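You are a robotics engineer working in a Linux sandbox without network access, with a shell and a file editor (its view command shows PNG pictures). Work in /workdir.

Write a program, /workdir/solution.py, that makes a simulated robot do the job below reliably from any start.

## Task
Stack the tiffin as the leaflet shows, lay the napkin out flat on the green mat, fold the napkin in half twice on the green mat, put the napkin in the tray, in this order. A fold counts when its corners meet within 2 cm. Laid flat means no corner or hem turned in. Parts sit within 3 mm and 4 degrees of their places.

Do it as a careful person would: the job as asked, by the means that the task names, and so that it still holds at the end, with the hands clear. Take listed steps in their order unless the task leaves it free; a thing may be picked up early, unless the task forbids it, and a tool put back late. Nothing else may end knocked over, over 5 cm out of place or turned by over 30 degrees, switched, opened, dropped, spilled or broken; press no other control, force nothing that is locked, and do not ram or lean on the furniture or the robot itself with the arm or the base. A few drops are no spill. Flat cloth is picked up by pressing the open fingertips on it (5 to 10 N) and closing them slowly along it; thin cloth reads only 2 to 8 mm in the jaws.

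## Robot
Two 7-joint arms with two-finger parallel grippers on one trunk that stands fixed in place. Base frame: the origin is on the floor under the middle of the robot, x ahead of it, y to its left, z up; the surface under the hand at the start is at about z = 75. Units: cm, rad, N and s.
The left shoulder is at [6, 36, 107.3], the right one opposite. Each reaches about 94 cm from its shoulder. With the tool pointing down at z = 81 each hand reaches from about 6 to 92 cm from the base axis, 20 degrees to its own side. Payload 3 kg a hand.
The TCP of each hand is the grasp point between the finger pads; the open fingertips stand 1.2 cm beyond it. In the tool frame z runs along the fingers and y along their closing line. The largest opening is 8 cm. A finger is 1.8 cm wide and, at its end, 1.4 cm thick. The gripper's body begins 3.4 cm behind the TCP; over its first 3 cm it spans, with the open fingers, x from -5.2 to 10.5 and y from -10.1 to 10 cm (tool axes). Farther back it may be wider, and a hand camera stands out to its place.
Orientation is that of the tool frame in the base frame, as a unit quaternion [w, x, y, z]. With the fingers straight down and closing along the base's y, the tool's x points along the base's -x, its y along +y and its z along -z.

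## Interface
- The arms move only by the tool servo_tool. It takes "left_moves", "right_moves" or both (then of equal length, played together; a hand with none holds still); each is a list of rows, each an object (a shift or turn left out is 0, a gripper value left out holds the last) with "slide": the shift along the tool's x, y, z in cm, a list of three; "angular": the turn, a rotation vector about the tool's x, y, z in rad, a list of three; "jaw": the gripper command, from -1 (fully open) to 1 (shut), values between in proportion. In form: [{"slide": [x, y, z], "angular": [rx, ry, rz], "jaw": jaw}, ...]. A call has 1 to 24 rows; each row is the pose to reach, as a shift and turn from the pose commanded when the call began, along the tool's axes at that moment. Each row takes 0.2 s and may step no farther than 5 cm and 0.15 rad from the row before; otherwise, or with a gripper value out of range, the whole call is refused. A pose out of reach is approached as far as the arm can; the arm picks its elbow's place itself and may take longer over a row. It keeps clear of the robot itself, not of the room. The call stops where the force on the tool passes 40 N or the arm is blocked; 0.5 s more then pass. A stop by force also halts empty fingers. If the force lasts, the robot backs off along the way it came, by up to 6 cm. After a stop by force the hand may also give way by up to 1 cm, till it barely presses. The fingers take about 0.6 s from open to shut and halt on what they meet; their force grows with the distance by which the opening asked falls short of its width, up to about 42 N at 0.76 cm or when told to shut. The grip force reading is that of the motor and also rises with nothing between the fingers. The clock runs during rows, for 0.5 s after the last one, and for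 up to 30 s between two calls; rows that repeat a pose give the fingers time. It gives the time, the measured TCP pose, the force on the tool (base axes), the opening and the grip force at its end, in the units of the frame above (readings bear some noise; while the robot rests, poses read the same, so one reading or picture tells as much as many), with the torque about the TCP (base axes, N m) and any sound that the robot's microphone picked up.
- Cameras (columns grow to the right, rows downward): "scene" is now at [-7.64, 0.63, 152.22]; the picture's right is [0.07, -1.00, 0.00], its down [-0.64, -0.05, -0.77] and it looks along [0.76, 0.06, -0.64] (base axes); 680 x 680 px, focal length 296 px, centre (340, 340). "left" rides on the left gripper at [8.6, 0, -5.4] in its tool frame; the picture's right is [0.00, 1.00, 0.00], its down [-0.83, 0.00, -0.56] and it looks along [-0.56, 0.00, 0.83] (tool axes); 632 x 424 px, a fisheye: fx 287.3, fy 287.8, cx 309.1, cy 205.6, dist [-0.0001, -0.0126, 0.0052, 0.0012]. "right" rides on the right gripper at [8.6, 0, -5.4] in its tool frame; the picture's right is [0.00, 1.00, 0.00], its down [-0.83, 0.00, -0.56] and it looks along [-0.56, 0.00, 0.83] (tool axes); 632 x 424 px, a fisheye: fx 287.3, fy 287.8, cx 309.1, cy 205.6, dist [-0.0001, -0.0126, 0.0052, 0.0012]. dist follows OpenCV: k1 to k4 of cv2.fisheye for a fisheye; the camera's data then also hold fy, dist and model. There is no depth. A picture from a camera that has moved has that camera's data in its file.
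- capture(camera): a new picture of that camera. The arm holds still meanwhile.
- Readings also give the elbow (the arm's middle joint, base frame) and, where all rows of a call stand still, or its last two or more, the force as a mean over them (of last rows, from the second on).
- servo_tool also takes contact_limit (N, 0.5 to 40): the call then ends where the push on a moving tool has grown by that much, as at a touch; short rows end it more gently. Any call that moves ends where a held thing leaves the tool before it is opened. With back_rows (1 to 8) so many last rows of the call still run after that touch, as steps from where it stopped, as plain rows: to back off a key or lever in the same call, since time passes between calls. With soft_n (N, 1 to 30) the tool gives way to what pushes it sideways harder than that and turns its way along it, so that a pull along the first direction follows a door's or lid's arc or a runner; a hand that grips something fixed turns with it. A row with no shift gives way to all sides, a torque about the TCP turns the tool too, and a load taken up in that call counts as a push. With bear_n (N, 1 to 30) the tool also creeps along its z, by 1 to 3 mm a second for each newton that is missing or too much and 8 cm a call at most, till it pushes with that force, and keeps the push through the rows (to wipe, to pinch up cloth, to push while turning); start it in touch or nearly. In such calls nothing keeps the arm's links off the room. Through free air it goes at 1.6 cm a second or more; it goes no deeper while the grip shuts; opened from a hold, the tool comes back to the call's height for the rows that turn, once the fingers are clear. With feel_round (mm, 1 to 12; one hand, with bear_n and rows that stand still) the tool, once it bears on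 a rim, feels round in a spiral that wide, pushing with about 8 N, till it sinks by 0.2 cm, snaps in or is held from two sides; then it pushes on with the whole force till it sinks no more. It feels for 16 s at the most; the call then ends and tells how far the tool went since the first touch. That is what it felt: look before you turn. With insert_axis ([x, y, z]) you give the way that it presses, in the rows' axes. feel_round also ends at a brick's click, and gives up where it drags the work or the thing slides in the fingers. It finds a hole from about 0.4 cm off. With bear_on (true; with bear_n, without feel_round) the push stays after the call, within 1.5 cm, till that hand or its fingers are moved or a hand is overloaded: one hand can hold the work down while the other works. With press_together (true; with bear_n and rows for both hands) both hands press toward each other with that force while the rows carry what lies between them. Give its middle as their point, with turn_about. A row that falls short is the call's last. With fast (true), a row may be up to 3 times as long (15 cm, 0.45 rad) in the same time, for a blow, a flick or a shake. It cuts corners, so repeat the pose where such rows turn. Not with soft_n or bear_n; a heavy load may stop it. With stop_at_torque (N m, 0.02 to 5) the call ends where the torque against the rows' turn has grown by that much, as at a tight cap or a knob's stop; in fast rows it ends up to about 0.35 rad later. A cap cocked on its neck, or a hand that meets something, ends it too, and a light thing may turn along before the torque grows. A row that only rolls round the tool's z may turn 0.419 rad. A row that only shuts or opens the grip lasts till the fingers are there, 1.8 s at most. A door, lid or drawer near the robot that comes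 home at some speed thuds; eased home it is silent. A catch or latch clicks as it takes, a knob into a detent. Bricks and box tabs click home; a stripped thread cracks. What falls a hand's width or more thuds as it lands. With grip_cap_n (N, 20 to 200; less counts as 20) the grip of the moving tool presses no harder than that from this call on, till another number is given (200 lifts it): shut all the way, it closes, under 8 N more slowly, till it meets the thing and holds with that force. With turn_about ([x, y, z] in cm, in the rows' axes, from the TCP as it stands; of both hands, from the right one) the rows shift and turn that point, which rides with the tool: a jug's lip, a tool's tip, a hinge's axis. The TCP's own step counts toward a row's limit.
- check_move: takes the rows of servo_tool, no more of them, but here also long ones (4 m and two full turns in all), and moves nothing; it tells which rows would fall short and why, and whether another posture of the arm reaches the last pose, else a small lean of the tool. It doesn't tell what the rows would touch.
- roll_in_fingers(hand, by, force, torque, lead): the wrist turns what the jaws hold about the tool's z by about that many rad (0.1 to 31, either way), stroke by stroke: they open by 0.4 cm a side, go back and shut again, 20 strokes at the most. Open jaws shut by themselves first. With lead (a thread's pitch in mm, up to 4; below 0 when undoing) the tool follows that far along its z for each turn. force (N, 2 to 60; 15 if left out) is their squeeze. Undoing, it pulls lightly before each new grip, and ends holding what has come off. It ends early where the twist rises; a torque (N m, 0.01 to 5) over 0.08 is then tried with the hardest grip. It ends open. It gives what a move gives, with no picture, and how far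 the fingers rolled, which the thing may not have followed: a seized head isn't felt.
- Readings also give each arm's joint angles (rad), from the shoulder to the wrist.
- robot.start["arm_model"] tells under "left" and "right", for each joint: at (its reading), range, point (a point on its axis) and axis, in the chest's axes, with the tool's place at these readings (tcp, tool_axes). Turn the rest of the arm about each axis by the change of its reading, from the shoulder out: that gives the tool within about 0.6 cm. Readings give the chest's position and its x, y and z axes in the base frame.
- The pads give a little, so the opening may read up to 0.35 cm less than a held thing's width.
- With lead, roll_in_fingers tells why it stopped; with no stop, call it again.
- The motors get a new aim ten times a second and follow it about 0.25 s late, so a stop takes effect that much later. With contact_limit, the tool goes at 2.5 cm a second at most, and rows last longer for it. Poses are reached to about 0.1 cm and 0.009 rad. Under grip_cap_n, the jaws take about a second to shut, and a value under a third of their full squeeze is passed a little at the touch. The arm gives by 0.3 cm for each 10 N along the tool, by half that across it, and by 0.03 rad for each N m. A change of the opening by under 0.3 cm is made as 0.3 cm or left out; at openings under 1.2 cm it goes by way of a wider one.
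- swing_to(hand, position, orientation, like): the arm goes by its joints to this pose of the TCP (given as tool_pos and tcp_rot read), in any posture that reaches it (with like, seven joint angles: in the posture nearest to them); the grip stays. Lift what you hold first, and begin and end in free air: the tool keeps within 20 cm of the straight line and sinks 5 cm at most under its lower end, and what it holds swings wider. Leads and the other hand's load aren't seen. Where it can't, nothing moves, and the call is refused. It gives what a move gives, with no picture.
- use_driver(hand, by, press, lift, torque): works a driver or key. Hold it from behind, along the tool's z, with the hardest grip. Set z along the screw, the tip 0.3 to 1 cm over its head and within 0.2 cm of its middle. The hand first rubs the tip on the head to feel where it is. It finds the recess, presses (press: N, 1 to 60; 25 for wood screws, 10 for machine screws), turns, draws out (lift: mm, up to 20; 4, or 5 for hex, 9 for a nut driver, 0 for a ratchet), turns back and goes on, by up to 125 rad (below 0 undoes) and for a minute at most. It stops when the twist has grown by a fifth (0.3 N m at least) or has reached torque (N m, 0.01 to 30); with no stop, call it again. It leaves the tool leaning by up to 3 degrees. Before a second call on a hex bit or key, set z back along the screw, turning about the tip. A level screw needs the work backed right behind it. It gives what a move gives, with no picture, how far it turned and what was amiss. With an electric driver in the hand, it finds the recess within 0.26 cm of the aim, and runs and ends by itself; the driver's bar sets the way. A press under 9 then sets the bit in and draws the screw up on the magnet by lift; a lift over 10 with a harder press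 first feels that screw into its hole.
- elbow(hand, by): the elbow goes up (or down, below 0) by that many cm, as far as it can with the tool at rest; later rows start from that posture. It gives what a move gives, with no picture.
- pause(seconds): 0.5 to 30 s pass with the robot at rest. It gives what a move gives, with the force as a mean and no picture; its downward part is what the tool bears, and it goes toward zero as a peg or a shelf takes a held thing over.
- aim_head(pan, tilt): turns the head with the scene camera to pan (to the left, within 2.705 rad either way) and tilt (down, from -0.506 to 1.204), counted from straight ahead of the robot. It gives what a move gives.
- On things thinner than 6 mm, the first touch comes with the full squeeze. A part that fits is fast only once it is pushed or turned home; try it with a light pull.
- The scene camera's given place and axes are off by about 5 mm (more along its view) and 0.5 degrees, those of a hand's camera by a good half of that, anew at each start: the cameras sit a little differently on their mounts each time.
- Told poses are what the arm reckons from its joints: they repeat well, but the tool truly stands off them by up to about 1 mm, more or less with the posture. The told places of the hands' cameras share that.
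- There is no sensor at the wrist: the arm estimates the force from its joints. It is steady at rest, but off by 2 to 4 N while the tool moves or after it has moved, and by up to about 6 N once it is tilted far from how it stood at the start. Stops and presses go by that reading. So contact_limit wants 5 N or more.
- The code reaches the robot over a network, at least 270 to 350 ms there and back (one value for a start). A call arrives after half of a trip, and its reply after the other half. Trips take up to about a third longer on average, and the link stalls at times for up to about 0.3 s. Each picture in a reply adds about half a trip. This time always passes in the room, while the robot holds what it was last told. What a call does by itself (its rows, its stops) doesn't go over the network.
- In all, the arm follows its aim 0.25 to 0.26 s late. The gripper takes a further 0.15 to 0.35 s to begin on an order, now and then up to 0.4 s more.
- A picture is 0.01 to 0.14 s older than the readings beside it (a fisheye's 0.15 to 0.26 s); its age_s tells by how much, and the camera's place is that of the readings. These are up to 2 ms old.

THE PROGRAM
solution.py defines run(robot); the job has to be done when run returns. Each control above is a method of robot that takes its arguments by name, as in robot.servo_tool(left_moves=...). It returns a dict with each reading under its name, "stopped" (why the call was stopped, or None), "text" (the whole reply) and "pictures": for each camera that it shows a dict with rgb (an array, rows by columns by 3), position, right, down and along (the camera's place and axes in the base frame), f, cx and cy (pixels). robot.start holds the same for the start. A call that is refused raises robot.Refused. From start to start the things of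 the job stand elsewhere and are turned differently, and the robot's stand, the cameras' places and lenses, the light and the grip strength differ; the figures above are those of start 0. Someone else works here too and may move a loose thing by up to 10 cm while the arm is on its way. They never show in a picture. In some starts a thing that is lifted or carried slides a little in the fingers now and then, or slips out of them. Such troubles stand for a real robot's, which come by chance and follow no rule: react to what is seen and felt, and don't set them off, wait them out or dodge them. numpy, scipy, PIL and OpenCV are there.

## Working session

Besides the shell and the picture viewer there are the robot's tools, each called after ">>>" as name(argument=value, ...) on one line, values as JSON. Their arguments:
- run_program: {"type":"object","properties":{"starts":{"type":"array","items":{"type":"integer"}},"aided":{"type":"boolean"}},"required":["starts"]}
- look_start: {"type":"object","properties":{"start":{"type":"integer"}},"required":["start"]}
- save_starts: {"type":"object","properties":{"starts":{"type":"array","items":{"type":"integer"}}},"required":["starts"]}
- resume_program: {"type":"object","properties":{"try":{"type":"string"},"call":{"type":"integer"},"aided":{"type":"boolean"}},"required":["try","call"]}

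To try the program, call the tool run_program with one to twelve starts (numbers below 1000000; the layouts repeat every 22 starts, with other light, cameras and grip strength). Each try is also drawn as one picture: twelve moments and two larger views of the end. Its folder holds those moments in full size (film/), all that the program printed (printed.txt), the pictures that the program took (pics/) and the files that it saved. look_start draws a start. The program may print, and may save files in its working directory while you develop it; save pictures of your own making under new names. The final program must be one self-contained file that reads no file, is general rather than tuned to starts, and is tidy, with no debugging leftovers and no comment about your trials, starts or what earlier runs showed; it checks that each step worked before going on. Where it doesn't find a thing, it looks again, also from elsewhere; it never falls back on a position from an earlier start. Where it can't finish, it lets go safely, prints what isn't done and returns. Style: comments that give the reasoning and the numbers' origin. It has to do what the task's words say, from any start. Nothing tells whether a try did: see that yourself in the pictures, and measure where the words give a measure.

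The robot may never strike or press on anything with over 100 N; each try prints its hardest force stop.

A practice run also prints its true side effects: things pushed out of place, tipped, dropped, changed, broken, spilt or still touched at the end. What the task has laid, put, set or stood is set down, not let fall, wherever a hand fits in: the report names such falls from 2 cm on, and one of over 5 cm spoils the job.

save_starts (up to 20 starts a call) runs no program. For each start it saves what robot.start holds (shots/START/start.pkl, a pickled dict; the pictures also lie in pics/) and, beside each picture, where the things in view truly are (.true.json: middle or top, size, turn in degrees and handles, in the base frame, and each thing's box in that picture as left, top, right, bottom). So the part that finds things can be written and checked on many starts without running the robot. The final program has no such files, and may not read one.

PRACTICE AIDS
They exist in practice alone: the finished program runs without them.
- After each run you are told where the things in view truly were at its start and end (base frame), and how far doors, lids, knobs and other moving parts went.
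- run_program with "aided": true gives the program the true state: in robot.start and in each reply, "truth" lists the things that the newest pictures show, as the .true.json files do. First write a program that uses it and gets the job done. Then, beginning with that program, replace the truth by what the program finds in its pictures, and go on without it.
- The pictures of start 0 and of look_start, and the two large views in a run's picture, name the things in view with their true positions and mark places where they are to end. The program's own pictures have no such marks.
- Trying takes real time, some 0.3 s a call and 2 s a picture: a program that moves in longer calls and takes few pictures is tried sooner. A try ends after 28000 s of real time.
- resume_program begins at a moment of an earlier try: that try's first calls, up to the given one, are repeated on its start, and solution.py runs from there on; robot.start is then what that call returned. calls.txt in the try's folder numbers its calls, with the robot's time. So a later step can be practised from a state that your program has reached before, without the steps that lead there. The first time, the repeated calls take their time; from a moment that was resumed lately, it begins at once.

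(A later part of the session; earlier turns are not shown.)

```bash
cd /workdir; cat src/a_core.py src/d_cell.py src/g_cloth.py
```

```text
"""Stack the tiffin, lay the napkin flat on the mat, fold it twice and put it in the tray.

Units are cm, rad and N, in the base frame. A hand's pose is [x, y, z, yaw, tx, ty]: the TCP, the turn
about the vertical (0: closing along y, camera towards the robot) and the lean of the fingers towards
(tx, ty). Yaw is not wrapped, so that a turn always goes the way that the wrist can follow.
"""
import collections
import itertools
import math

import cv2
import numpy as np
from scipy import ndimage, optimize, spatial
from scipy.spatial.transform import Rotation

PI = math.pi
HANDS = ('left', 'right')
OTHER = {'left': 'right', 'right': 'left'}
SIDE = {'left': 1.0, 'right': -1.0}
SHOULDER = {'left': np.array([6.0, 36.0, 107.3]), 'right': np.array([6.0, -36.0, 107.3])}
TABLE = 75.0    # given with the task
MAT = 75.2      # the mat is 2 mm thick
TIP = 1.35      # the TCP stands this high over a surface when the fingertips touch it


class GiveUp(Exception):
    """A step cannot be finished."""


# ---------------------------------------------------------------- geometry

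def unit(v):
    v = np.asarray(v, float)
    return v / (np.linalg.norm(v) + 1e-12)


def heading(angle):
    return np.array([math.cos(angle), math.sin(angle)])


def bearing(v):
    return math.atan2(v[1], v[0])


def across(v):
    """v turned a quarter to the left."""
    return np.array([-v[1], v[0]])


def dist(a, b):
    return float(np.linalg.norm(np.asarray(a, float) - b))


def nearest_turn(angle, to, period=2 * PI):
    return to + (angle - to + period / 2) % period - period / 2


def pose(xy, z, yaw=0.0, lean=(0.0, 0.0)):
    return np.array([xy[0], xy[1], z, yaw, lean[0], lean[1]], float)


def shifted(p, xy=(0.0, 0.0), z=None):
    """The pose moved sideways by xy and, if given, to the height z."""
    return pose(p[:2] + xy, p[2] if z is None else z, p[3], p[4:])


def tool_axes(p):
    turn = Rotation.from_rotvec([p[5], -p[4], 0.0]) * Rotation.from_rotvec([0.0, 0.0, p[3]])
    return turn.as_matrix() * [-1.0, 1.0, -1.0]


def pose_from(position, quaternion, yaw_near):
    axes = Rotation.from_quat([*quaternion[1:], quaternion[0]]).as_matrix()
    lean = unit(axes[:2, 2]) * math.acos(np.clip(-axes[2, 2], -1, 1))
    upright = Rotation.from_rotvec([-lean[1], lean[0], 0.0]).as_matrix() @ axes
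    return pose(position, position[2], nearest_turn(bearing(-upright[:2, 0]), yaw_near), lean)


# ---------------------------------------------------------------- motion

class Arms:
    """Moves the hands through poses in the base frame."""

    def __init__(self, robot):
        self.robot = robot
        self.at = {hand: np.zeros(6) for hand in HANDS}
        self.shut = {hand: False for hand in HANDS}
        self.note(robot.start)

    def note(self, reply):
        self.reply = reply
        for hand in HANDS:
            self.at[hand] = pose_from(reply[hand + '_tool_pos'], reply[hand + '_tcp_rot'], self.at[hand][3])
        return reply

    def width(self, hand):
        return self.reply[hand + '_gripper_width']

    def holds(self, hand):
        """Shut on nothing the jaws read 0; cloth or a tin's wall keeps them 1.5 mm or more apart."""
        return self.shut[hand] and self.width(hand) > 0.05

    def play(self, rows, **options):
        """Plays {hand: [(pose, opening or None), ...]}. False if a call was stopped."""
        lead_in = self.between([self.at[hand] for hand in rows], [path[0][0] for path in rows.values()], 4.6)[:-1]
        rows = {hand: [(poses[i], None) for poses in lead_in] + list(rows[hand]) for i, hand in enumerate(rows)}
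        base = dict(self.at)
        for first in range(0, len(next(iter(rows.values()))), 24):
            moves = {}
            for hand, path in rows.items():
                axes = tool_axes(base[hand])
                moves[hand + '_moves'] = part = []
                for p, opening in path[first:first + 24]:
                    part.append({'slide': (axes.T @ (p[:3] - base[hand][:3])).tolist(),
                                 'angular': Rotation.from_matrix(axes.T @ tool_axes(p)).as_rotvec().tolist()})
                    if opening is not None:
                        part[-1]['jaw'] = float(np.clip(1 - opening / 4, -1, 1))
                        self.shut[hand] = opening == 0
                base[hand] = self.at[hand] = p
            if self.note(self.robot.servo_tool(**moves, **options))['stopped']:
                return False
        return True

    @staticmethod
    def between(start, end, step):
        """The hands' poses on the way from start to end, in steps that a row can take."""
        start, change = np.array(start), np.array(end) - start
        shift = np.linalg.norm(change[:, :3], axis=1).max()
        turn = (np.abs(change[:, 3]) + np.linalg.norm(change[:, 4:], axis=1)).max()
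        count = max(1, math.ceil(shift / step - 1e-6), math.ceil(turn / 0.14 - 1e-6))
        return [start + change * k / count for k in range(1, count + 1)]

    def move(self, ways, step=4.5, opening=None, **options):
        """Takes the hands through {hand: [pose, ...]}, in rows of up to `step` cm. True if they got there.

        The hands pass their n-th poses together. The last row is drawn out, so that the arm has
        settled when the call ends and its reading can stand for the commanded pose.
        """
        points = [np.array([self.at[hand] for hand in ways])]
        for leg in range(max(len(way) for way in ways.values())):
            points += self.between(points[-1], [way[min(leg, len(way) - 1)] for way in ways.values()], step)
        last = points[-1] - points[-2]
        if np.abs(last[:, :3]).max() > 1.0 or np.abs(last[:, 3:]).max() > 0.04:
            points[-1:] = [points[-1] - last * rest for rest in (0.4, 0.1, 0.0)]
        return self.play({hand: [(p[i], opening) for p in points[1:]] for i, hand in enumerate(ways)}, **options) \
            and all(dist(self.at[hand][:3], way[-1][:3]) < 2.0 for hand, way in ways.items())

    def go(self, hand, *way, **options):
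        return self.move({hand: way}, **options)

    def rise(self, hands, z, **options):
        return self.move({hand: [shifted(self.at[hand], z=max(z, self.at[hand][2]))] for hand in hands}, **options)

    def touch(self, hands, z):
        """Lowers the hands to z at most, 1.5 cm a second, till they meet something. True if they did."""
        return not self.move({hand: [shifted(self.at[hand], z=z)] for hand in hands}, step=0.3, contact_limit=5)

    def jaws(self, hands, *openings, **options):
        return self.play({hand: [(self.at[hand], opening) for opening in openings] for hand in hands}, **options)


# ---------------------------------------------------------------- the robot at its table

OVER = 97.0     # a hand at this height clears the stacked tiffin (90.5), even with a tin (4.6) hanging from it


def hand_boxes(opening):
    """Middles and half sizes of boxes round the fingers, knuckles, body, camera and wrist (tool frame)."""
    y = opening / 2
    spans = np.array([((-1.0, 1.0), (-y - 1.5, y + 1.5), (-1.0, 1.2)),
                      ((-1.3, 1.3), (-y - 3.6, y + 3.6), (-3.4, -1.0)),
                      ((-5.2, 5.2), (-10.1, 10.1), (-13.0, -3.4)),
                      ((5.2, 10.5), (-3.5, 3.5), (-10.0, -3.4)),
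                      ((-6.0, 6.0), (-6.0, 6.0), (-30.0, -13.0))])
    return spans.mean(2), np.ptp(spans, axis=2) / 2


def gap_to(points, p, opening):
    """The least distance from the points to a hand in this pose."""
    middles, halves = hand_boxes(opening)
    beyond = np.abs(((points - p[:3]) @ tool_axes(p))[:, None] - middles) - halves
    return np.linalg.norm(np.maximum(beyond, 0.0), axis=-1).min()


def hands_gap(p, q):
    """The distance between hands in these poses. The robot asks for 3."""
    points = np.concatenate([middle + half * box_points(*[(-1, 1)] * 3, count=(5, 9, 3)) for middle, half in zip(*hand_boxes(8))])
    return gap_to(q[:3] + points @ tool_axes(q).T, p, 8)


def reaches(hand, p):
    """The arm is not quite straight, and its last joint (-3.65 to 2.08 on the left) is off its stops."""
    return stretch(hand, p) < 70.5 and -3.3 < SIDE[hand] * (p[3] - azimuth(hand, p)) < 1.85


class Cell:
    """Takes pictures, knows what stands where, and keeps the hands clear of it."""

    def __init__(self, robot):
        self.arms = Arms(robot)
        self.mounts = {hand: np.zeros(6) for hand in HANDS}
        self.mat = None
        self.obstacles = {}

    def picture(self, hand):
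        data = self.arms.robot.capture(camera=hand)['pictures'][hand]
        return Picture(data, self.arms.at[hand], self.arms.width(hand), self.mounts[hand])

    def clearance(self, p, opening, ignore=()):
        """The least distance from a hand in this pose to the known things, and from its body to the table."""
        points = np.concatenate([points for name, points in self.obstacles.items() if name not in ignore])
        (middles, halves), up = hand_boxes(opening), tool_axes(p)[2]
        return min(gap_to(points, p, opening), p[2] + (middles @ up - halves @ np.abs(up))[2:].min() - TABLE)

    @staticmethod
    def parked(hand):
        """Nearer than 55 to the shoulder, the upper arm would stand upright and could turn over."""
        return pose((56.0, 66.0 * SIDE[hand]), 102.0)

    def out_of_the_way(self, hand):
        return dist(self.arms.at[hand][:3], self.parked(hand)[:3]) < 2

    def twisted(self, hand):
        """Whether the shoulder or the wrist has turned over, and would soon run into a stop."""
        joints = self.arms.reply[hand + '_joint angles']
        return abs(joints[2]) > 1.1 or abs(joints[4]) > 1.5 or joints[5] < 0

    def park(self, hand):
        """Takes the hand out to its side, where it is swung back if it is twisted."""
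        arms, goal = self.arms, self.parked(hand)
        if not self.out_of_the_way(hand) and not self.fly({hand: goal}) and arms.at[hand][2] < OVER - 1:
            # What blocks the way up is the other arm.
            arms.go(hand, shifted(arms.at[hand], (-4.0, 7.0 * SIDE[hand]), max(arms.at[hand][2], TABLE + 9)))
            self.fly({hand: goal})
        clear = arms.at[hand][2] > OVER - 1 and arms.at[hand][0] < 70       # a swing strays by up to 20 and sinks by 5
        if clear and (self.twisted(hand) or not self.out_of_the_way(hand)):
            print('SWING', hand, arms.reply[hand + '_joint angles'])
            arms.at[hand] = goal
            arms.note(arms.robot.swing_to(hand=hand, position=goal[:3].tolist(), orientation=[0, 0, 1, 0],
                                          like=[azimuth(hand, goal), 0.2, 0, 2.0, 0, 1.0, azimuth(hand, goal)]))

    def fly(self, goals, **options):
        """Takes the hands up, across and down to {hand: pose}."""
        arms = self.arms
        if 'opening' in options and min(arms.at[hand][2] for hand in goals) < TABLE + 8:
            arms.rise(goals, TABLE + 9)     # the fingers move only clear of things
        return arms.move({hand: [shifted(p, z=max(p[2], OVER)) for p in (arms.at[hand], goal)] + [goal]
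                          for hand, goal in goals.items()}, **options)

    def travel(self, hand, goal, **options):
        """Takes one hand to the goal. The other gets out of the way first, unless it holds something."""
        if self.twisted(hand) and not self.arms.holds(hand):
            self.park(hand)
        if not self.arms.holds(OTHER[hand]):
            self.park(OTHER[hand])
        return self.fly({hand: goal}, **options)

    def look(self, hand, target, height=30.0, turn=0.0, back=9.0):
        self.travel(hand, view_pose(hand, np.asarray(target, float), height, turn, back), opening=8)
        return self.picture(hand)

    def survey(self):
        """Finds the mat and, by its edges seen from several sides, how the hands' cameras are mounted."""
        for hand, y in (('left', 8), ('right', -25), ('left', 40), ('right', 0)):
            mat = rough_mat(self.look(hand, (64, y), 38, back=14))
            if mat is None:
                continue
            views = {hand: self.mat_views(hand, mat) for hand in (hand, OTHER[hand])}
            self.mat, self.mounts, quality = calibrate(views, mat)
            if quality > 0.7:
                break
        else:
            raise GiveUp('the green mat is not to be seen')
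        # The leaflet stands right behind the mat, is up to 4 cm wider on a side and leans back 0.6 cm a cm.
        leaflet = box_points((0, 0), (-23, 23), (0, 27), count=(1, 24, 14))
        leaflet[:, 0] = self.mat[3] / 2 + 0.4 + 0.6 * leaflet[:, 2]
        self.obstacles['leaflet'] = turned(leaflet, self.mat[2]) + lifted(self.mat[:2], TABLE)

    def mat_views(self, hand, mat):
        """Two views from above and two from close by: only near and far together tell a shift from a turn."""
        pictures = [self.look(hand, mat[:2], turn=turn) for turn in (-SIDE[hand], SIDE[hand])]
        near_edge = mat[:2] - heading(mat[2]) * (mat[3] / 2 - 1)
        for turn in (0.8, -0.8):
            low = pose(near_edge, MAT + 5, mat[2] + turn)
            if len(pictures) == 2:
                self.travel(hand, low)
            else:
                self.arms.go(hand, low)
            pictures.append(self.picture(hand))
        return pictures


# ---------------------------------------------------------------- handling cloth

AHEAD, LEFT = np.array([1.0, 0.0]), np.array([0.0, 1.0])
CLOTH = MAT + 0.15      # the height of fingertips that press on the napkin
SKIM = 0.028            # with this pitch one pad bears, and the other stands 1 to 2.5 mm higher


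def by_pad(stance, spot, z, way, opening=0.0, pitch=0.0):
    """The pose that puts the tip of one pad at (spot, z) and the other pad `opening` farther along `way`.

    The stance gives the yaw and a lean across the closing line; a pitch leans the fingers along `way`.
    """
    p = pose(spot, z + 0.9 * np.linalg.norm(stance[4:]), stance[3], stance[4:] + way * pitch)
    _, y, fingers = tool_axes(p).T
    p[:3] += y * np.sign(y[:2] @ way) * opening / 2 - fingers * 1.2
    return p


def leaning(hand, yaw, poses, most=0.55):
    """The stance at this yaw that leans the least, yet reaches all of `poses(stance)` or comes nearest to it.

    It leans across the closing line, so that both pads stay on the surface. Towards the camera it can
    lean by 0.28 only before that meets the table.
    """
    stance = pose((0, 0), 0, yaw)
    side = np.sign(heading(yaw) @ heading(azimuth(hand, poses(stance)[-1])))
    for lean in np.arange(0.0, min(most, 0.28 if side > 0 else most) + 0.01, 0.04):
        stance = pose((0, 0), 0, yaw, heading(yaw) * side * lean)
        if all(stretch(hand, p) < 70.0 for p in poses(stance)):
            break
    return stance


def within_reach(hand, xy, z, yaw):
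    """A pose in free air, leaning away from the shoulder as far as the arm needs it."""
    for lean in np.arange(0.0, 0.8, 0.05):
        p = pose(xy, z, yaw, heading(azimuth(hand, xy)) * lean)
        if stretch(hand, p) < 69.5:
            break
    return p


def aloft(hand, xy, z, yaw):
    """A pose for holding the napkin up. Near the robot the fingers lean back; else the upper arm would, and turn over."""
    for lean in np.arange(0.0, 0.56, 0.05):
        p = pose(xy, z, yaw, AHEAD * -lean)
        if stretch(hand, p) > 46.0:
            break
    return p if lean else within_reach(hand, xy, z, yaw)


def paired(hand, spot, z, way, opening=0.0, pitch=0.0):
    """A pose for working with both hands side by side, closing along `way`.

    Both cameras point to the right, away from the tiffin; near the robot the left wrist doesn't get quite round.
    """
    yaw = nearest_turn(bearing(way) + PI / 2, PI / 2, PI)
    if hand == 'left':
        yaw = min(yaw, azimuth(hand, spot) + 2.0)

    def poses(stance):
        return [by_pad(stance, spot, z, way, opening, pitch)]

    return poses(leaning(hand, yaw, poses))[0]


class Fingers:
    """Takes, lays and smooths cloth."""

    def __init__(self, cell):
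        self.cell, self.arms = cell, cell.arms

    def stance(self, hands, way, poses, opening, suits=lambda hand, stance: True):
        """(hand, stance) that does best at closing along `way` in all of `poses(stance)`, or None."""
        best, best_merit = None, -math.inf
        busy = min(hands, key=lambda hand: abs(self.arms.at[hand][1]))
        for hand, half_turns in itertools.product(hands, range(-2, 3)):
            yaw = nearest_turn(bearing(way) + PI / 2, 0, PI) + half_turns * PI
            leans = [pose((0, 0), 0, yaw, heading(yaw) * lean) for lean in (-0.3, -0.15, 0.15, 0.28)]
            # Near its shoulder the forearm hangs almost straight down; a lean would make the wrist flip.
            for stance in [leaning(hand, yaw, poses)] + leans * (stretch(hand, poses(leans[1])[0]) > 45):
                if all(reaches(hand, p) for p in poses(stance)) and suits(hand, stance):
                    gap = min(self.cell.clearance(p, opening) for p in poses(stance))
                    merit = min(gap, 1.2) - 4 * np.linalg.norm(stance[4:]) - 0.1 * abs(yaw - self.arms.at[hand][3]) \
                        - 0.9 * (hand != busy)
                    if gap > 0.3 and merit > best_merit:
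                        best, best_merit = (hand, stance), merit
        return best

    def approach(self, over, opening, aside=(0.0, 0.0)):
        """Takes the hands to {hand: pose}, a little over the cloth: straight there if they are near, else from above.

        A single hand may come down so far aside, and cover the rest of its way low over the table.
        """
        arms, hand = self.arms, next(iter(over))
        if all(dist(arms.at[hand][:2], p[:2]) < 15 and abs(arms.at[hand][3] - p[3]) < 0.1 and arms.at[hand][2] < 85
               for hand, p in over.items()) and (len(over) > 1 or self.cell.out_of_the_way(OTHER[hand])):
            return arms.move({hand: [shifted(arms.at[hand], z=p[2]), p] for hand, p in over.items()}, opening=opening)
        if len(over) > 1:
            for hand in filter(self.cell.twisted, over):
                self.cell.park(hand)
            return self.cell.fly(over, opening=opening)
        return self.cell.travel(hand, shifted(over[hand], aside), opening=opening) \
            and (not np.any(aside) or arms.go(hand, over[hand], step=3.0))

    def press(self, poses, opening, force, aside=(0.0, 0.0), slant=np.zeros(2)):
        """Sets the fingertips down in {hand: pose} and bears on them. False if they don't get there.

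        Over the last 1.5 of their way down they move sideways by `slant`, which rolls a fold that way.
        """
        arms, hands, low = self.arms, list(poses), 0.5 if slant.any() else 1.2
        if not self.approach({hand: shifted(p, -slant, p[2] + 5.0) for hand, p in poses.items()}, opening, aside):
            return False
        if arms.move({hand: [shifted(p, -slant, p[2] + 2.0), shifted(p, z=p[2] + low)] for hand, p in poses.items()},
                     step=1.0, contact_limit=8):
            arms.touch(hands, min(p[2] for p in poses.values()) - 0.8)
        return all(arms.at[hand][2] < p[2] + 3.0 for hand, p in poses.items()) \
            and arms.jaws(hands, None, None, None, bear_n=force)

    def gather(self, poses, opening, drifts, aside=(0.0, 0.0), tilt=lambda width: 0.0):
        """Presses the open fingers on the cloth and shuts them slowly. True if every hand then holds some.

        A hand follows its drift by half of what it closes: so the pad on that side stays where it is.
        It also leans that way by `tilt(width)`, which keeps the other pad down.
        """
        arms = self.arms

        def closed(hand, start, width):
            return arms.at[hand] + pose(drifts[hand] * (start - width) / 2 * (start > 1.3), 0.0, 0.0,
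                                        drifts[hand] * (tilt(width) - tilt(start)))

        if not self.press(poses, opening, 7, aside):
            return False
        for _ in range(4):
            width = max(arms.width(hand) for hand in poses)
            widths = [*np.arange(width - 0.3, 1.3, -0.3)[:21], 0, 0, 0]
            if not arms.play({hand: [(closed(hand, width, w), w) for w in widths] for hand in poses}, bear_n=7):
                arms.jaws(poses, None, None, None, None, bear_n=7)      # a stop takes the push off
            elif max(arms.width(hand) for hand in poses) < 0.6:
                break
        return all(arms.holds(hand) and arms.width(hand) < 2.0 for hand in poses)

    def hang_up(self, left, height, most=30.0):
        """Lifts what both hands hold, takes the left hand to that place and the right one beside it, and draws
        the cloth taut, which undoes the creases between them. Gives their span."""
        arms = self.arms
        arms.move({hand: [within_reach(hand, arms.at[hand][:2], MAT + 8.0, arms.at[hand][3]),
                          aloft(hand, arms.at[hand][:2], MAT + height, arms.at[hand][3])] for hand in HANDS}, step=3.0)
        start, line = dict(arms.at), arms.at['left'][:2] - arms.at['right'][:2]
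        span, ways = max(np.linalg.norm(line), 19.5), {hand: [] for hand in HANDS}
        for share in (0.33, 0.67, 1.0):
            spot = start['left'][:2] + (left - start['left'][:2]) * share
            line_now = heading(bearing(line) + (PI / 2 - bearing(line)) * share) * span
            for hand, xy in zip(HANDS, (spot, spot - line_now)):
                yaw = start[hand][3] + (paired(hand, xy, MAT + height, AHEAD)[3] - start[hand][3]) * share
                ways[hand].append(aloft(hand, xy, MAT + height, yaw))
        arms.move(ways, step=3.0)
        # A hem is taut at about 23. A diagonal goes on giving, and past 30 the napkin narrows to a rope.
        slack = arms.go('right', shifted(arms.at['right'], LEFT * min(span - most, 0.0)), step=0.35, contact_limit=5)
        print('tight', span, dist(arms.at['left'][:2], arms.at['right'][:2]), arms.reply['left_wrist_force'], arms.reply['right_wrist_force'])
        return dist(arms.at['left'][:2], arms.at['right'][:2]) - 0.7 * (not slack)

    def let_go(self, hand):
        self.arms.jaws([hand], 2.5, 4.5, 4.5)
        self.arms.rise([hand], TABLE + 12, step=2.5)

    def lay(self, poses_at, hang, run_up):
        """Lays what hangs `hang` below the fingertips, so that it trails out flat behind them.

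        `poses_at(back, height, pitch)` gives {hand: pose} that far short of the end and over the surface.
        """
        arms = self.arms
        start = poses_at(hang + run_up, hang + 3.0, 0.0)
        arms.move({hand: [shifted(arms.at[hand], z=p[2]), p, p, p, p] for hand, p in start.items()}, step=2.5)
        path = [poses_at(*point) for point in ((hang + run_up - 1.0, hang + 1.0, 0.0), (0.57 * hang, 0.48 * hang, 0.6),
                                               (3.0, 2.8, 0.9), (0.0, 1.3, 1.0))]
        return all(arms.holds(hand) for hand in start) \
            and arms.move({hand: [poses[hand] for poses in path] for hand in start}, step=1.5) \
            and all(arms.holds(hand) for hand in start)

    def sweep(self, poses_at, run, opening=4.5):
        """Lets go of what has been laid and tips the pleat that was held forward, with the trailing pad.

        `poses_at(ahead, height, opening)` gives {hand: pose} with that pad so far on and over the surface.
        """
        arms = self.arms
        path = [(poses_at(0.0, 1.5, w), w) for w in (1.5, (1.5 + opening) / 2, opening, opening, opening)]
        path += [(poses_at(ahead, 1.3, opening), None) for ahead in np.linspace(0, run, math.ceil(run / 0.8) + 1)[1:]]
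        hands = list(path[0][0])
        arms.play({hand: [(poses[hand], w) for poses, w in path] for hand in hands})
        arms.touch(hands, min(arms.at[hand][2] for hand in hands) - 1.5)
        arms.jaws(hands, None, None, None, bear_n=6)
        lift = [poses_at(run - 0.3, 2.5, opening), poses_at(run - 2.0, 6.5, opening)]
        arms.move({hand: [poses[hand] for poses in lift] for hand in hands}, step=2.0)

    def open_on(self, poses_at, first, last):
        """Sets the fingertips down and opens them from one width to another; `poses_at(opening)` gives {hand: pose}."""
        arms, start = self.arms, poses_at(first)
        if not self.press(start, first, 6):
            return False
        # The jaws follow their orders two rows later than the arm, so the arm gets its own that much later.
        widths = [*np.arange(max(first + 0.5, 1.3), last, 0.5), last, last, last]
        path = [poses_at(late) for late in [first, first] + widths]
        arms.play({hand: [(arms.at[hand] + poses[hand] - p, w) for poses, w in zip(path, widths)]
                   for hand, p in start.items()}, bear_n=6)
        arms.rise(start, max(p[2] for p in start.values()) + 4.3, step=1.5)
        return True

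    def stroke(self, pin, way, first, last, pitch=0.0, z=CLOTH):
        """Pins the cloth with one pad and strokes it along `way` with the other, from one opening to another.

        Level, the stroking pad draws a pleat out. With a slight pitch it skims over flat cloth,
        so that it can't drag that along, and turns over only what lies folded back or stands up.
        """
        plan = self.stance(HANDS, way, lambda stance: [by_pad(stance, pin, z, way, w, pitch) for w in (first, last)], last)
        return bool(plan) and self.open_on(lambda w: {plan[0]: by_pad(plan[1], pin, z, way, w, pitch)}, first, last)

    def dab(self, spot, way, opening, z, slant):
        """Presses a fold down with both pads. They come in at a slant, so that it rolls outwards and not back."""
        def poses(stance):
            return [by_pad(stance, spot - way * opening / 2, z, way, opening)]

        plan = self.stance(HANDS, way, poses, opening)
        if plan:
            self.press({plan[0]: poses(plan[1])[0]}, opening, 8, slant=slant)
            self.arms.rise([plan[0]], z + 5.8, step=1.5)

    def drag(self, spot, shift, z=CLOTH):
        """Bears on the cloth with the shut fingers and slides it along. False if no hand can."""
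        for way in (AHEAD, LEFT, unit(AHEAD + LEFT), unit(AHEAD - LEFT)):
            def poses(stance):
                return [by_pad(stance, xy, z, way) for xy in (spot, spot + shift)]

            plan = self.stance(HANDS, way, poses, 0.0)
            if plan and self.press({plan[0]: poses(plan[1])[0]}, 0.0, 5):
                self.arms.go(plan[0], shifted(self.arms.at[plan[0]], shift), step=0.6, bear_n=5)
                self.arms.rise([plan[0]], z + 5.5, step=1.5, opening=1.5)
                return True
        return False

    def put_down(self, hands=HANDS):
        """Lowers whatever the hands hold to the mat, lets go and takes them out of the way."""
        arms = self.arms
        for hand in sorted(hands, key=arms.holds):
            if arms.holds(hand) and arms.at[hand][2] > TABLE + 8 and not arms.holds(OTHER[hand]) or \
                    arms.holds(hand) and hand == 'left' and arms.at[hand][1] > self.cell.mat[1] + 12:
                low = pose(self.cell.mat[:2] - (12, 0), MAT + 3.0, azimuth(hand, self.cell.mat[:2]))
                arms.go(hand, within_reach(hand, arms.at[hand][:2], TABLE + 40, arms.at[hand][3]),
                        within_reach(hand, low[:2] + (12, 0), TABLE + 40, low[3]), low, step=3.0)
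            if arms.holds(hand) or arms.at[hand][2] < TABLE + 8:
                self.let_go(hand)
            self.cell.park(hand)
```

```bash
cd /workdir; cat src/f_sight.py src/e_tiffin.py
```

```text
# ---------------------------------------------------------------- seeing the napkin and the tray

NAPKIN = 27.2       # its side, measured lying flat
PITCH = 2.92        # nine pale stripes, 0.9 wide, run each way this far apart
MARGINS = (1.45, 2.4)       # from the outer stripes' middles to the hems
TRAY = 21.0         # the tray's side, with walls 0.6 thick and 2.8 high round a floor 0.5 thick
TRAY_RIM, TRAY_FLOOR = TABLE + 2.8, TABLE + 0.5


def redness(rgb):
    """About 0.45 on the napkin's checks, and near 0 or below on steel, wood, food and the mat in any light."""
    r, g, b = np.moveaxis(rgb + 6.0, -1, 0)
    return (r - g) / (r + g) - (g - b) / (g + b)


def disc(radius):
    return cv2.getStructuringElement(cv2.MORPH_ELLIPSE, (2 * round(radius) + 1,) * 2)


def edge_in_lane(border, through, out, width=0.9):
    """The farthest point along `out` that the border reaches within a lane through the given point."""
    offsets = border - through
    aside = np.abs(offsets @ across(out))
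    return through + out * (offsets[aside <= max(width, aside.min())] @ out).max()


Tip = collections.namedtuple('Tip', 'place out likeness')


class Sight:
    """The napkin's outline as a picture shows it from above."""

    def __init__(self, picture, centre, z=MAT + 0.15):
        self.plan = plan = Plan(centre, 32.0, 0.125)
        seen = picture.sees(plan.at(z))
        self.red = cv2.GaussianBlur(redness(picture.colours(plan.at(z))) * seen, (0, 0), 0.8)
        checks = self.red[self.red > 0.15]
        level = 0.45 * np.percentile(checks, 75) if len(checks) > 300 else 1.0
        # The pale stripes between the checks are 0.9 wide.
        mask = cv2.morphologyEx((self.red > level).astype(np.uint8), cv2.MORPH_OPEN, disc(1))
        mask = cv2.morphologyEx(mask, cv2.MORPH_CLOSE, disc(1.0 / plan.cell))
        self.border, self.area = plan.outline(mask)
        self.found = self.area > 40
        if self.found:
            self.centre = self.border.mean(0)
            self.whole = plan.read(cv2.erode(seen.astype(np.uint8), disc(4), borderValue=0), self.border).min() > 0.5

    def tips(self):
        """The points that stick out of the outline, as Tip(place, outward direction, likeness to a true corner)."""
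        if not self.found:
            return []
        steps = np.linalg.norm(np.diff(self.border, axis=0), axis=1)
        run = np.r_[0.0, np.cumsum(steps)]
        ring = np.stack([np.interp(np.arange(0, run[-1], 0.2), run, xy) for xy in self.border.T], 1)
        chords = [np.roll(ring, shift, 0) - ring for shift in (-17, 17)]       # 3.4 cm to either side
        bend = np.array([(bearing(behind) - bearing(ahead)) % (2 * PI) for ahead, behind in zip(*chords)])
        tips = []
        for k in np.flatnonzero((bend == ndimage.minimum_filter1d(bend, 21, mode='wrap')) & (bend < 2.4)):
            edges = [np.roll(ring, -k, 0)[way * np.arange(4, 20)] for way in (1, -1)]
            ways = np.array([unit(edge[8:].mean(0) - edge[:8].mean(0)) for edge in edges])
            likeness = 0.0
            if abs(ways[0] @ ways[1]) < 0.6:
                vertex = np.linalg.solve([across(way) for way in ways],
                                         [across(way) @ edge.mean(0) for way, edge in zip(ways, edges)])
                likeness = self.likeness(vertex, ways) if dist(vertex, ring[k]) < 1.2 else 0.0
            tips.append(Tip(ring[k], -unit(chords[0][k] / np.linalg.norm(chords[0][k]) + unit(chords[1][k])), likeness))
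        return tips

    def likeness(self, vertex, ways):
        """How well the checks between two edges match those at a corner (a correlation).

        The stripes are 0.9 wide and 2.92 apart, and the first is centred 1.45 or 2.4 inside a hem.
        A fold's edge seldom runs along the stripes, and more seldom at such a distance.
        """
        steps = np.arange(0.4, 4.6, 0.2)
        patch = self.plan.read(self.red, vertex + steps[:, None, None] * ways[0] + steps[:, None] * ways[1])
        bands = [np.clip(2.5 * np.abs(nearest_turn(steps - first, 0, 2.92)) - 0.6, 0, 1)
                 for first in (1.25, 1.45, 1.65, 2.2, 2.4, 2.6)]
        return max(np.corrcoef(patch.ravel(), np.outer(a, b).ravel())[0, 1] for a in bands for b in bands)


def quadratic(xy):
    x, y = np.moveaxis(xy / 14.0, -1, 0)
    return np.stack([np.ones_like(x), x, y, x * x, x * y, y * y], -1)


class Weave:
    """Reads from the stripes where each point of the cloth on top lies.

    Its coordinates run along the stripes, about as `axes` point, and have pale stripes at whole pitches.
    """

    def __init__(self, sight, axes=np.eye(2)):
        self.origin, self.border, self.plan = sight.centre, sight.border, sight.plan
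        self.inside = cv2.fillPoly(np.zeros(sight.red.shape, np.uint8),
                                   [np.round((sight.border - sight.plan.origin) / sight.plan.cell)[:, ::-1].astype(np.int32)], 1)
        depth = (cv2.distanceTransform(self.inside, cv2.DIST_L2, 5) * sight.plan.cell)[::2, ::2]
        xy, red, cell = sight.plan.xy[::2, ::2] - self.origin, sight.red[::2, ::2], 2 * sight.plan.cell
        body = depth > 0.4
        pale = (red[body].mean() - red) * body
        spectrum = np.abs(np.fft.fft2(pale * depth, (512, 512)))
        waves = np.stack(np.meshgrid(*[2 * PI * np.fft.fftfreq(512, cell)] * 2, indexing='ij'), -1)
        spectrum[np.abs(np.linalg.norm(waves, axis=-1) * PITCH / (2 * PI) - 1) > 0.15] = 0
        first = waves.reshape(-1, 2)[spectrum.argmax()]
        second = waves.reshape(-1, 2)[(spectrum * (np.abs(waves @ first) < 0.5 * first @ first)).argmax()]
        self.points, self.model, self.follows = xy[body], np.zeros((6, 2)), True
        for k, wave in enumerate(sorted((first, second), key=lambda wave: -abs(wave @ axes[0]))):
            wave = wave * np.sign(wave @ axes[k])
            beat = ndimage.gaussian_filter(pale * np.exp(-1j * xy @ wave), 1.5 / cell)[body]
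            phase, miss = self.follow(self.points, beat)
            phase[1:3] += wave * 14.0
            self.model[:, k] = phase * PITCH / (2 * PI)
            self.follows &= np.abs(miss) < 0.7
        self.fit = self.follows.mean()

    @staticmethod
    def follow(points, beat):
        """The stripes' phase as a quadratic, grown from the middle outwards; and what it misses by."""
        terms, radius = quadratic(points), np.linalg.norm(points, axis=1)
        model = np.r_[np.angle(beat[radius < 3].sum()), np.zeros(5)]
        stiffness = np.diag([0, 0.01, 0.01, 0.3, 0.3, 0.3]) * np.abs(beat).mean() * 50
        for reach in np.repeat([4, 6, 8, 10, 12, 15, 20], 3):
            miss = np.angle(beat * np.exp(-1j * terms @ model))
            weights = np.abs(beat) * np.exp(-(miss / 0.7) ** 2) * (radius < reach)
            model += np.linalg.solve(terms.T * weights @ terms + stiffness + 1e-9 * np.eye(6), terms.T @ (weights * miss) - stiffness @ model)
        return model, miss

    def at(self, xy):
        return quadratic(np.asarray(xy) - self.origin) @ self.model

    def place(self, uv):
        back = np.linalg.lstsq(quadratic(quadratic(self.points) @ self.model), self.points, rcond=None)[0]
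        return self.origin + quadratic(np.asarray(uv, float)) @ back

    def count_from(self, stripes, xy, uv):
        """Makes the coordinates those of the whole napkin, with pale stripes at `stripes` and about `uv` at xy."""
        self.model[0] += stripes + PITCH * np.round((uv - stripes - self.at(xy)) / PITCH)
        return self


class Square(Weave):
    """Where the hems of a mostly open napkin would lie with nothing turned in. Coordinates count from its middle.

    Side 0 faces the robot, then come the right, the far and the left side; side k runs from corner k to k + 1.
    """

    RING = np.array([(-1, 1), (-1, -1), (1, -1), (1, 1)]) * NAPKIN / 2

    def __init__(self, sight):
        super().__init__(sight)
        # Where the stripes break off short of the outline, that is a flap's fold and no hem.
        trust = 0.3 + self.follows[spatial.cKDTree(self.points).query(self.border - self.origin)[1]] \
            + 0.2 * (self.border[:, 0] < self.origin[0])
        self.stripes = np.array([-self.first_hem(run, trust) - NAPKIN / 2 for run in self.at(self.border).T])
        self.model[0] += self.stripes
        self.excess = np.abs(self.at(self.border)).max() - NAPKIN / 2
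        self.corners = self.place(self.RING)
        self.centre = self.corners.mean(0)
        # How far the far hem lies to the left of the near one.
        self.shear = (0.5 * np.array([-1, -1, 1, 1]) @ self.corners) @ unit(np.array([1, -1, -1, 1]) @ self.corners)
        self.hems = np.concatenate([self.on_side(k, np.arange(14)[:, None] / 14) for k in range(4)])
        self.feet = self.border[np.linalg.norm(self.hems[:, None] - self.border, axis=-1).argmin(1)]
        self.gaps = np.linalg.norm(self.hems - self.feet, axis=1) * (self.plan.read(self.inside, self.hems) < 0.5)

    @staticmethod
    def first_hem(run, weights):
        """Of the places that the stripes allow for the hems, that which most of the outline keeps to."""
        def merit(low):
            beyond = np.abs(run - low - NAPKIN / 2) - NAPKIN / 2
            return weights @ (np.exp(-(beyond / 0.45) ** 2) - 2.0 * (beyond > 0.8))

        return max((PITCH * n - margin for n in range(-9, 1) for margin in MARGINS), key=merit)

    def on_side(self, k, share):
        return self.place(self.RING[k] + (self.RING[(k + 1) % 4] - self.RING[k]) * share)


class Quad:
    """Four straight sides fitted to an outline.

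    Side 0 faces the robot, then come the right, the far and the left side; side k runs from corner k to k + 1.
    """

    def __init__(self, border):
        self.border = border
        centre, turn, size = bounding_box(border)
        self.out, reach = [], []
        for k in range(4):
            out = heading(turn + PI + k * PI / 2)
            lanes = np.linspace(-0.35, 0.35, 15) * size[(k + 1) % 2]
            edge = np.array([edge_in_lane(border, centre + across(out) * lane, out, 0.3) for lane in lanes])
            slopes = [(b - a) @ out / ((b - a) @ across(out)) for a, b in itertools.combinations(edge, 2)]
            self.out.append(unit(out - across(out) * np.clip(np.median(slopes), -0.4, 0.4)))
            reach.append(np.median(edge @ self.out[k]))
        self.corners = np.array([np.linalg.solve([self.out[k - 1], self.out[k]], [reach[k - 1], reach[k]])
                                 for k in range(4)])
        self.centre = self.corners.mean(0)
        self.lengths = np.linalg.norm(np.roll(self.corners, -1, 0) - self.corners, axis=1)
        self.gaps = np.linalg.norm(border - self.corners[:, None], axis=-1).min(1)      # corners turned in
        self.excess = (border @ np.transpose(self.out) - reach).max()                   # flaps sticking out

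    def on_side(self, k, share):
        return self.corners[k] + (self.corners[(k + 1) % 4] - self.corners[k]) * share


class Strip(Quad):
    """The napkin folded once, with its far half on top."""

    def __init__(self, sight, stripes):
        super().__init__(sight.border)
        top = Weave(sight).count_from(stripes, self.centre, np.array([NAPKIN / 4, 0.0]))
        self.fit, self.tips = top.fit, top.place(Square.RING[2:])       # the top's right and left corner


class Quarter(Quad):
    """The napkin folded twice, by its left (side 1) or its right half (side -1), and then turned by `turn`.

    Its top layer is a quarter that lay near the robot, upside down; its corners meet at the far edge.
    """

    def __init__(self, sight, stripes, side, turn=0.0):
        super().__init__(sight.border)
        folded, *_, self.open_corner = sorted(self.corners, key=lambda corner: corner @ heading(turn - side * PI / 4))
        # The folds are round, so the outline's corner there is about 0.9 from the napkin's middle lines.
        top = Weave(sight, -np.array([heading(turn), across(heading(turn))])).count_from(stripes, folded, np.array([-0.8, side]))
        self.fit, self.tip = top.fit, top.place(Square.RING[int(side < 0)])

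    def is_even(self):
        return 11.8 < self.lengths.min() and self.lengths.max() < 14.3 and self.gaps.max() < 1.2 and self.excess < 0.9 and self.fit > 0.85


def find_tray(picture, centre):
    """(middle, turn) of the tray, the one large orange-brown square on the table; or None."""
    plan = Plan(centre, 32.0, 0.2)
    rgb = cv2.GaussianBlur(picture.colours(plan.at(TRAY_RIM)), (0, 0), 1.0) + 6.0
    wood = (rgb[..., 0] > 1.4 * rgb[..., 2]) & (rgb[..., 0] > 1.1 * rgb[..., 1]) & (redness(rgb) < 0.15)
    border, area = plan.outline(ndimage.binary_opening(wood & picture.sees(plan.at(TRAY_RIM)), iterations=2))
    if area < 100:
        return None
    middle, turn, size = bounding_box(border)
    return (middle, turn) if np.abs(size - TRAY).max() < 1.8 else None


# ---------------------------------------------------------------- the tiffin

# The order is the leaflet's. Sizes were measured in pictures and by touch; heights count from the table.
PARTS = ('rice tin', 'dal tin', 'stew tin', 'lid')
NEST = 3.9          # a tin is 4.6 high and sinks 0.7 into the one below
FLOOR = 0.3         # the carrier's base plate
BASE = circle(4.52, 0.4)
FRAME = joined(line((6.1, -2.5, 7.5), (6.1, 2.5, 7.5)),     # the bail hangs towards x, the posts stand along y
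               *(line((x, y, 2.0), (x, y, 12.0)) for x in (-0.8, 0.8) for y in (-5.0, 5.0)))

# The wire of a part's rim, that rim's height, the radius and height of the grip, the opening for it,
# and the least swing in the fingers that a picture shows for sure (the fingers hide half of the lid).
Kind = collections.namedtuple('Kind', 'rim height radius grip opening swing')
# A tin is pinched by its wall, with the fingertips just short of the food; the lid by its knob (2.3 wide).
TIN = Kind(joined(circle(4.55, 0.0), circle(4.67, 0.0)), height=4.58, radius=4.64, grip=4.2, opening=2.0, swing=0.07)
LID = Kind(circle(4.76, 0.0, 64), height=0.8, radius=0.0, grip=3.0, opening=5.0, swing=0.14)


def kind_of(name):
    return LID if name == 'lid' else TIN


def food_in(pictures, xy):
    """Green and blue as shares of red are about 0.45 and 0.2 in stew, 0.75 and 0.2 in dal, 0.95 and 0.9 in rice."""
    red, green, blue = colour_at(pictures, xy, 2.0, TABLE + 3.5)
    return 'rice tin' if blue > 0.6 * red else 'dal tin' if green > 0.6 * red else 'stew tin'


def has_knob(pictures, xy):
    """The black knob is about half as bright as the lid round it."""
    return colour_at(pictures, xy, 0.5, TABLE + 3.4).sum() < 0.7 * colour_at(pictures, xy, 3.0, TABLE + 1.4).sum()


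def find_parts(pictures, centre, half):
    """{name: xy} of the tins and the lid. True rims fit by 0.4 and more, chance ones by 0.3 at most."""
    found = {}
    for fit, xy in best_places(pictures, TIN.rim, centre, half, 6, TABLE + TIN.height):
        if fit > 0.33:
            found.setdefault(food_in(pictures, xy), xy)
    for fit, xy in best_places(pictures, LID.rim, centre, half, 6, TABLE + LID.height):
        if fit > 0.3 and has_knob(pictures, xy):
            found.setdefault('lid', xy)
    return found


def top_ring(count):
    """The topmost circle of the carrier with so many parts in it."""
    kind = kind_of(PARTS[count - 1])
    return kind.rim + [0, 0, FLOOR + NEST * (count - 1) + kind.height] if count else BASE


def find_stack(pictures, count, centre, half):
    """(fit, axis, the way that the bail hangs): the ring gives likely places, posts and bail decide."""
    ring = top_ring(count)
    return max((fit_turning(pictures, joined(ring, FRAME), xy) for _, xy in best_places(pictures, ring, centre, half, 6)),
               key=lambda found: found[0])


class Tiffin:
    """Stacks the tins and the lid in the carrier, with the hand on whose side it stands."""

    def __init__(self, cell):
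        self.cell, self.arms = cell, cell.arms
        self.hand = self.axis = self.bail = None
        self.places = {}
        self.count = 0

    def stack(self):
        if not any(self.look_round(hand) for hand in HANDS):
            raise GiveUp('the carrier is not to be seen')
        failures = 0
        while self.count < len(PARTS):
            name = PARTS[self.count]
            if name in self.places and self.put_on(name):
                continue
            failures += 1
            if failures > 12 or not self.look_round(self.hand):
                raise GiveUp(f'the {name} could not be stacked')
        if not (self.press_home() or self.press_home()):
            raise GiveUp('the lid does not go down')

    def look_round(self, hand):
        """Finds the carrier and the loose parts anew, if need be from three more sides. True if the carrier is seen."""
        side, seen = SIDE[hand], False
        centre = self.cell.mat[:2] + (0, 32 * side)
        for turns in ((1.2, 0.0, -1.2), (-0.6, 1.6, 0.6)):
            pictures = [self.cell.look(hand, centre + shift, 32, side * turn)
                        for turn, shift in zip(turns, ((0, 4 * side), (-9, -2 * side), (6, -6 * side)))]
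            places = find_parts(pictures, centre, (32, 28))
            # A part that is nowhere on the table may have got into the carrier without being seen there.
            counts = [self.count] + [self.count + 1] * (self.hand is not None and PARTS[self.count] not in places)
            (fit, axis, bail), count = max(((find_stack(pictures, count, centre, (26, 22)), count) for count in counts),
                                           key=lambda found: found[0][0])
            if fit > 0.27:      # the carrier fits by 0.35 and more, other things by 0.22 at most
                self.hand, self.axis, self.bail, self.count, seen = hand, axis, bail, count, True
                self.places = {name: xy for name, xy in places.items() if name in PARTS[count:] and dist(xy, axis) > 5}
                self.note_obstacles()
                if len(self.places) == len(PARTS) - count:
                    break
        return seen

    def note_obstacles(self):
        posts = box_points((-0.8, 0.8), (-5.6, 5.6), (1, 14), (2, 2, 10))
        bail = box_points((1, 6.4), (-5.6, 5.6), (7, 11.5), (4, 7, 2))
        tins = [circle(4.8, FLOOR + NEST * k + 0.7)[0] for k in range(self.count + 1)]
        obstacles = self.cell.obstacles
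        obstacles['tiffin'] = turned(np.concatenate([posts, bail] + tins), self.bail) + lifted(self.axis, TABLE)
        for name in PARTS:
            obstacles.pop(name, None)
        for name, xy in self.places.items():
            obstacles[name] = np.r_[circle(4.8, kind_of(name).height)[0], [[0, 0, 3.5]]] + lifted(xy, TABLE)

    def plan(self, name):
        """The hand's pose for taking the part and its yaw for setting it in, or None.

        A tin goes in held on the side away from the bail, where the gripper's body passes between the posts.
        The lid can lie so far off that the fingers have to lean.
        """
        kind, hand, xy = kind_of(name), self.hand, self.places[name]
        easy = azimuth(hand, self.axis) - 0.7 * SIDE[hand]      # the middle of the wrist's range
        leans = (0.0,) if kind is TIN else (0.0, 0.2, 0.4, 0.6, -0.2, -0.4, -0.6)
        best, best_merit = None, -math.inf
        for yaw, side, lean in itertools.product(np.arange(-4.5, 4.5, 0.13), (1, -1), leans):
            take = pose(xy + across(heading(yaw)) * side * kind.radius, TABLE + kind.grip, yaw, heading(yaw) * lean)
            yaw_in = nearest_turn(self.bail + side * PI / 2, easy) if kind is TIN else nearest_turn(self.bail, yaw, PI)
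            if not reaches(hand, take) or not reaches(hand, pose(self.axis, TABLE + 8, yaw_in)):
                continue
            gap = self.cell.clearance(take, kind.opening, ignore=(name,))
            merit = min(gap, 3.0) - 3 * abs(lean) - 0.2 * abs(yaw - yaw_in) - 0.2 * abs(yaw - easy)
            if gap > 0.4 and merit > best_merit:
                best, best_merit = (take, yaw_in), merit
        return best

    def take(self, name):
        """Looks at the part from just above, follows it if it has moved, and grips it. Gives the plan, or None."""
        arms, hand, kind = self.arms, self.hand, kind_of(name)
        for _ in range(3):
            plan = self.plan(name)
            if plan is None:
                return None
            take, yaw_in = plan
            self.cell.travel(hand, shifted(take, z=take[2] + 5), opening=kind.opening)
            picture = self.cell.picture(hand)
            fit, xy = best_places([picture], kind.rim, self.places[name], 2.0, z=TABLE + kind.height)[0]
            if fit < 0.27:
                return None
            shift, self.places[name] = xy - self.places[name], xy
            if np.linalg.norm(shift) < 0.8:
                take = shifted(take, shift)
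                if arms.go(hand, shifted(take, z=take[2] + 3), take, step=1.0, contact_limit=6):
                    arms.jaws([hand], 0, 0)
                    if arms.holds(hand):
                        return take, yaw_in
                    arms.jaws([hand], kind.opening)
                return None
        return None

    def put_on(self, name):
        """Takes the part to the carrier and sets it in. True if it is then seen in its place."""
        arms, hand, kind = self.arms, self.hand, kind_of(name)
        plan = self.take(name)
        if plan is None:
            return False
        take, yaw_in = plan
        rim = turned(lifted(self.places.pop(name), TABLE + kind.height) - take[:3], yaw_in - take[3])
        put = pose(self.axis - rim[:2], TABLE + FLOOR + NEST * self.count + kind.grip, yaw_in,
                   turned(lifted(take[4:], 0.0), yaw_in - take[3]))
        if not (self.cell.travel(hand, shifted(put, z=OVER), step=2.5) and self.set_in(put, kind, rim)):
            if arms.holds(hand):
                self.cell.travel(hand, shifted(take, z=take[2] + 3), step=2.5)
                arms.touch([hand], take[2] - 1.0)
            self.let_go(kind)
            return False
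        self.let_go(kind)
        fit, xy = best_places([self.cell.picture(hand)], top_ring(self.count + 1), self.axis, 1.5)[0]
        if fit < 0.27 or dist(xy, self.axis) > 0.8:
            return False
        # Only a shift beyond a part's play in its seat (1.5 mm) means that the carrier has moved.
        self.axis = self.axis + unit(xy - self.axis) * max(dist(xy, self.axis) - 0.15, 0.0)
        self.count += 1
        self.note_obstacles()
        return True

    def press_home(self):
        """A light push on the knob seats a lid that has wedged askew. True if it is then down."""
        arms, hand = self.arms, self.hand
        knob = pose(self.axis, TABLE + FLOOR + 3 * NEST + 3.5 + TIP, arms.at[hand][3])
        self.cell.travel(hand, shifted(knob, z=knob[2] + 1.8), opening=0)
        arms.touch([hand], knob[2] - 0.8)
        ring = [shifted(knob, heading(turn) * 0.15, arms.at[hand][2]) for turn in np.arange(8) * PI / 2]
        arms.play({hand: [(p, None) for p in ring + [arms.at[hand]] * 2]}, bear_n=8)
        high = arms.at[hand][2] - knob[2]
        arms.rise([hand], OVER)
        return abs(high) < 0.5

    def let_go(self, kind):
        self.arms.jaws([self.hand], kind.opening - 0.5, None)
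        self.arms.rise([self.hand], OVER, step=2.5)

    def set_in(self, put, kind, rim):
        """Lowers the held part to its seat, unless it has swung in the fingers or the carrier has gone."""
        arms, hand = self.arms, self.hand
        picture = self.cell.picture(hand)
        fit, slide, swing = fit_in_hand(picture, kind.rim + rim)
        if not arms.holds(hand) or fit > 0.2 and abs(swing) > kind.swing:
            return False
        if fit > 0.2 and np.linalg.norm(slide) > 0.35:      # less than that is within the fit's own error
            put = shifted(put, -slide[:2], put[2] - slide[2])
        picture.hide(arms.at[hand][:3] + rim + np.r_[circle(4.8, 0.0)[0], circle(4.8, -kind.height)[0]])
        if best_places([picture], top_ring(self.count), self.axis, 0.3)[0][0] < 0.15:
            return False
        z = TABLE + 14.5 + kind.grip
        for shift in (0.0, 0.3, -0.3):
            aim = shifted(put, heading(self.bail) * shift)
            arms.go(hand, shifted(aim, z=max(z, arms.at[hand][2])), shifted(aim, z=z))
            self.lower(aim, kind)
            high = arms.at[hand][2] - put[2]
            # On its seat it stops within 0.3 of the height reckoned, on the rim below it 0.7 higher.
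            if not arms.holds(hand) or not 0.45 < high < 1.3:
                return arms.holds(hand) and -0.7 < high <= 0.45
            z = put[2] + 2.0
            arms.rise([hand], z)
        return False

    def lower(self, put, kind):
        """Lowers the held part till it bears.

        The posts leave a tin 1 mm a side, and one that comes 3 mm off their middle wedges in their flared
        ends (12.5 to 14 high). A wiggle lets it slide in; a smaller one does the same at the seat.
        """
        along, sideways = heading(self.bail), across(heading(self.bail))
        rows, z = [], self.arms.at[self.hand][2]
        while z > put[2] - 0.8:
            foot, phase = z - kind.grip - TABLE, len(rows) * PI / 2
            flare = np.interp(foot, (10.8, 12.0, 13.6, 14.4), (0.0, 0.33, 0.33, 0.0)) * (kind is TIN)
            nest = np.interp(z - put[2], (0.0, 0.4, 1.0, 1.3), (0.0, 0.15, 0.15, 0.0))
            rows.append((shifted(put, sideways * flare * math.sin(phase) + along * nest * math.cos(phase), z), None))
            z -= 0.15 if flare or z < put[2] + 1.8 else 0.5
        self.arms.play({self.hand: rows}, contact_limit=6)
```

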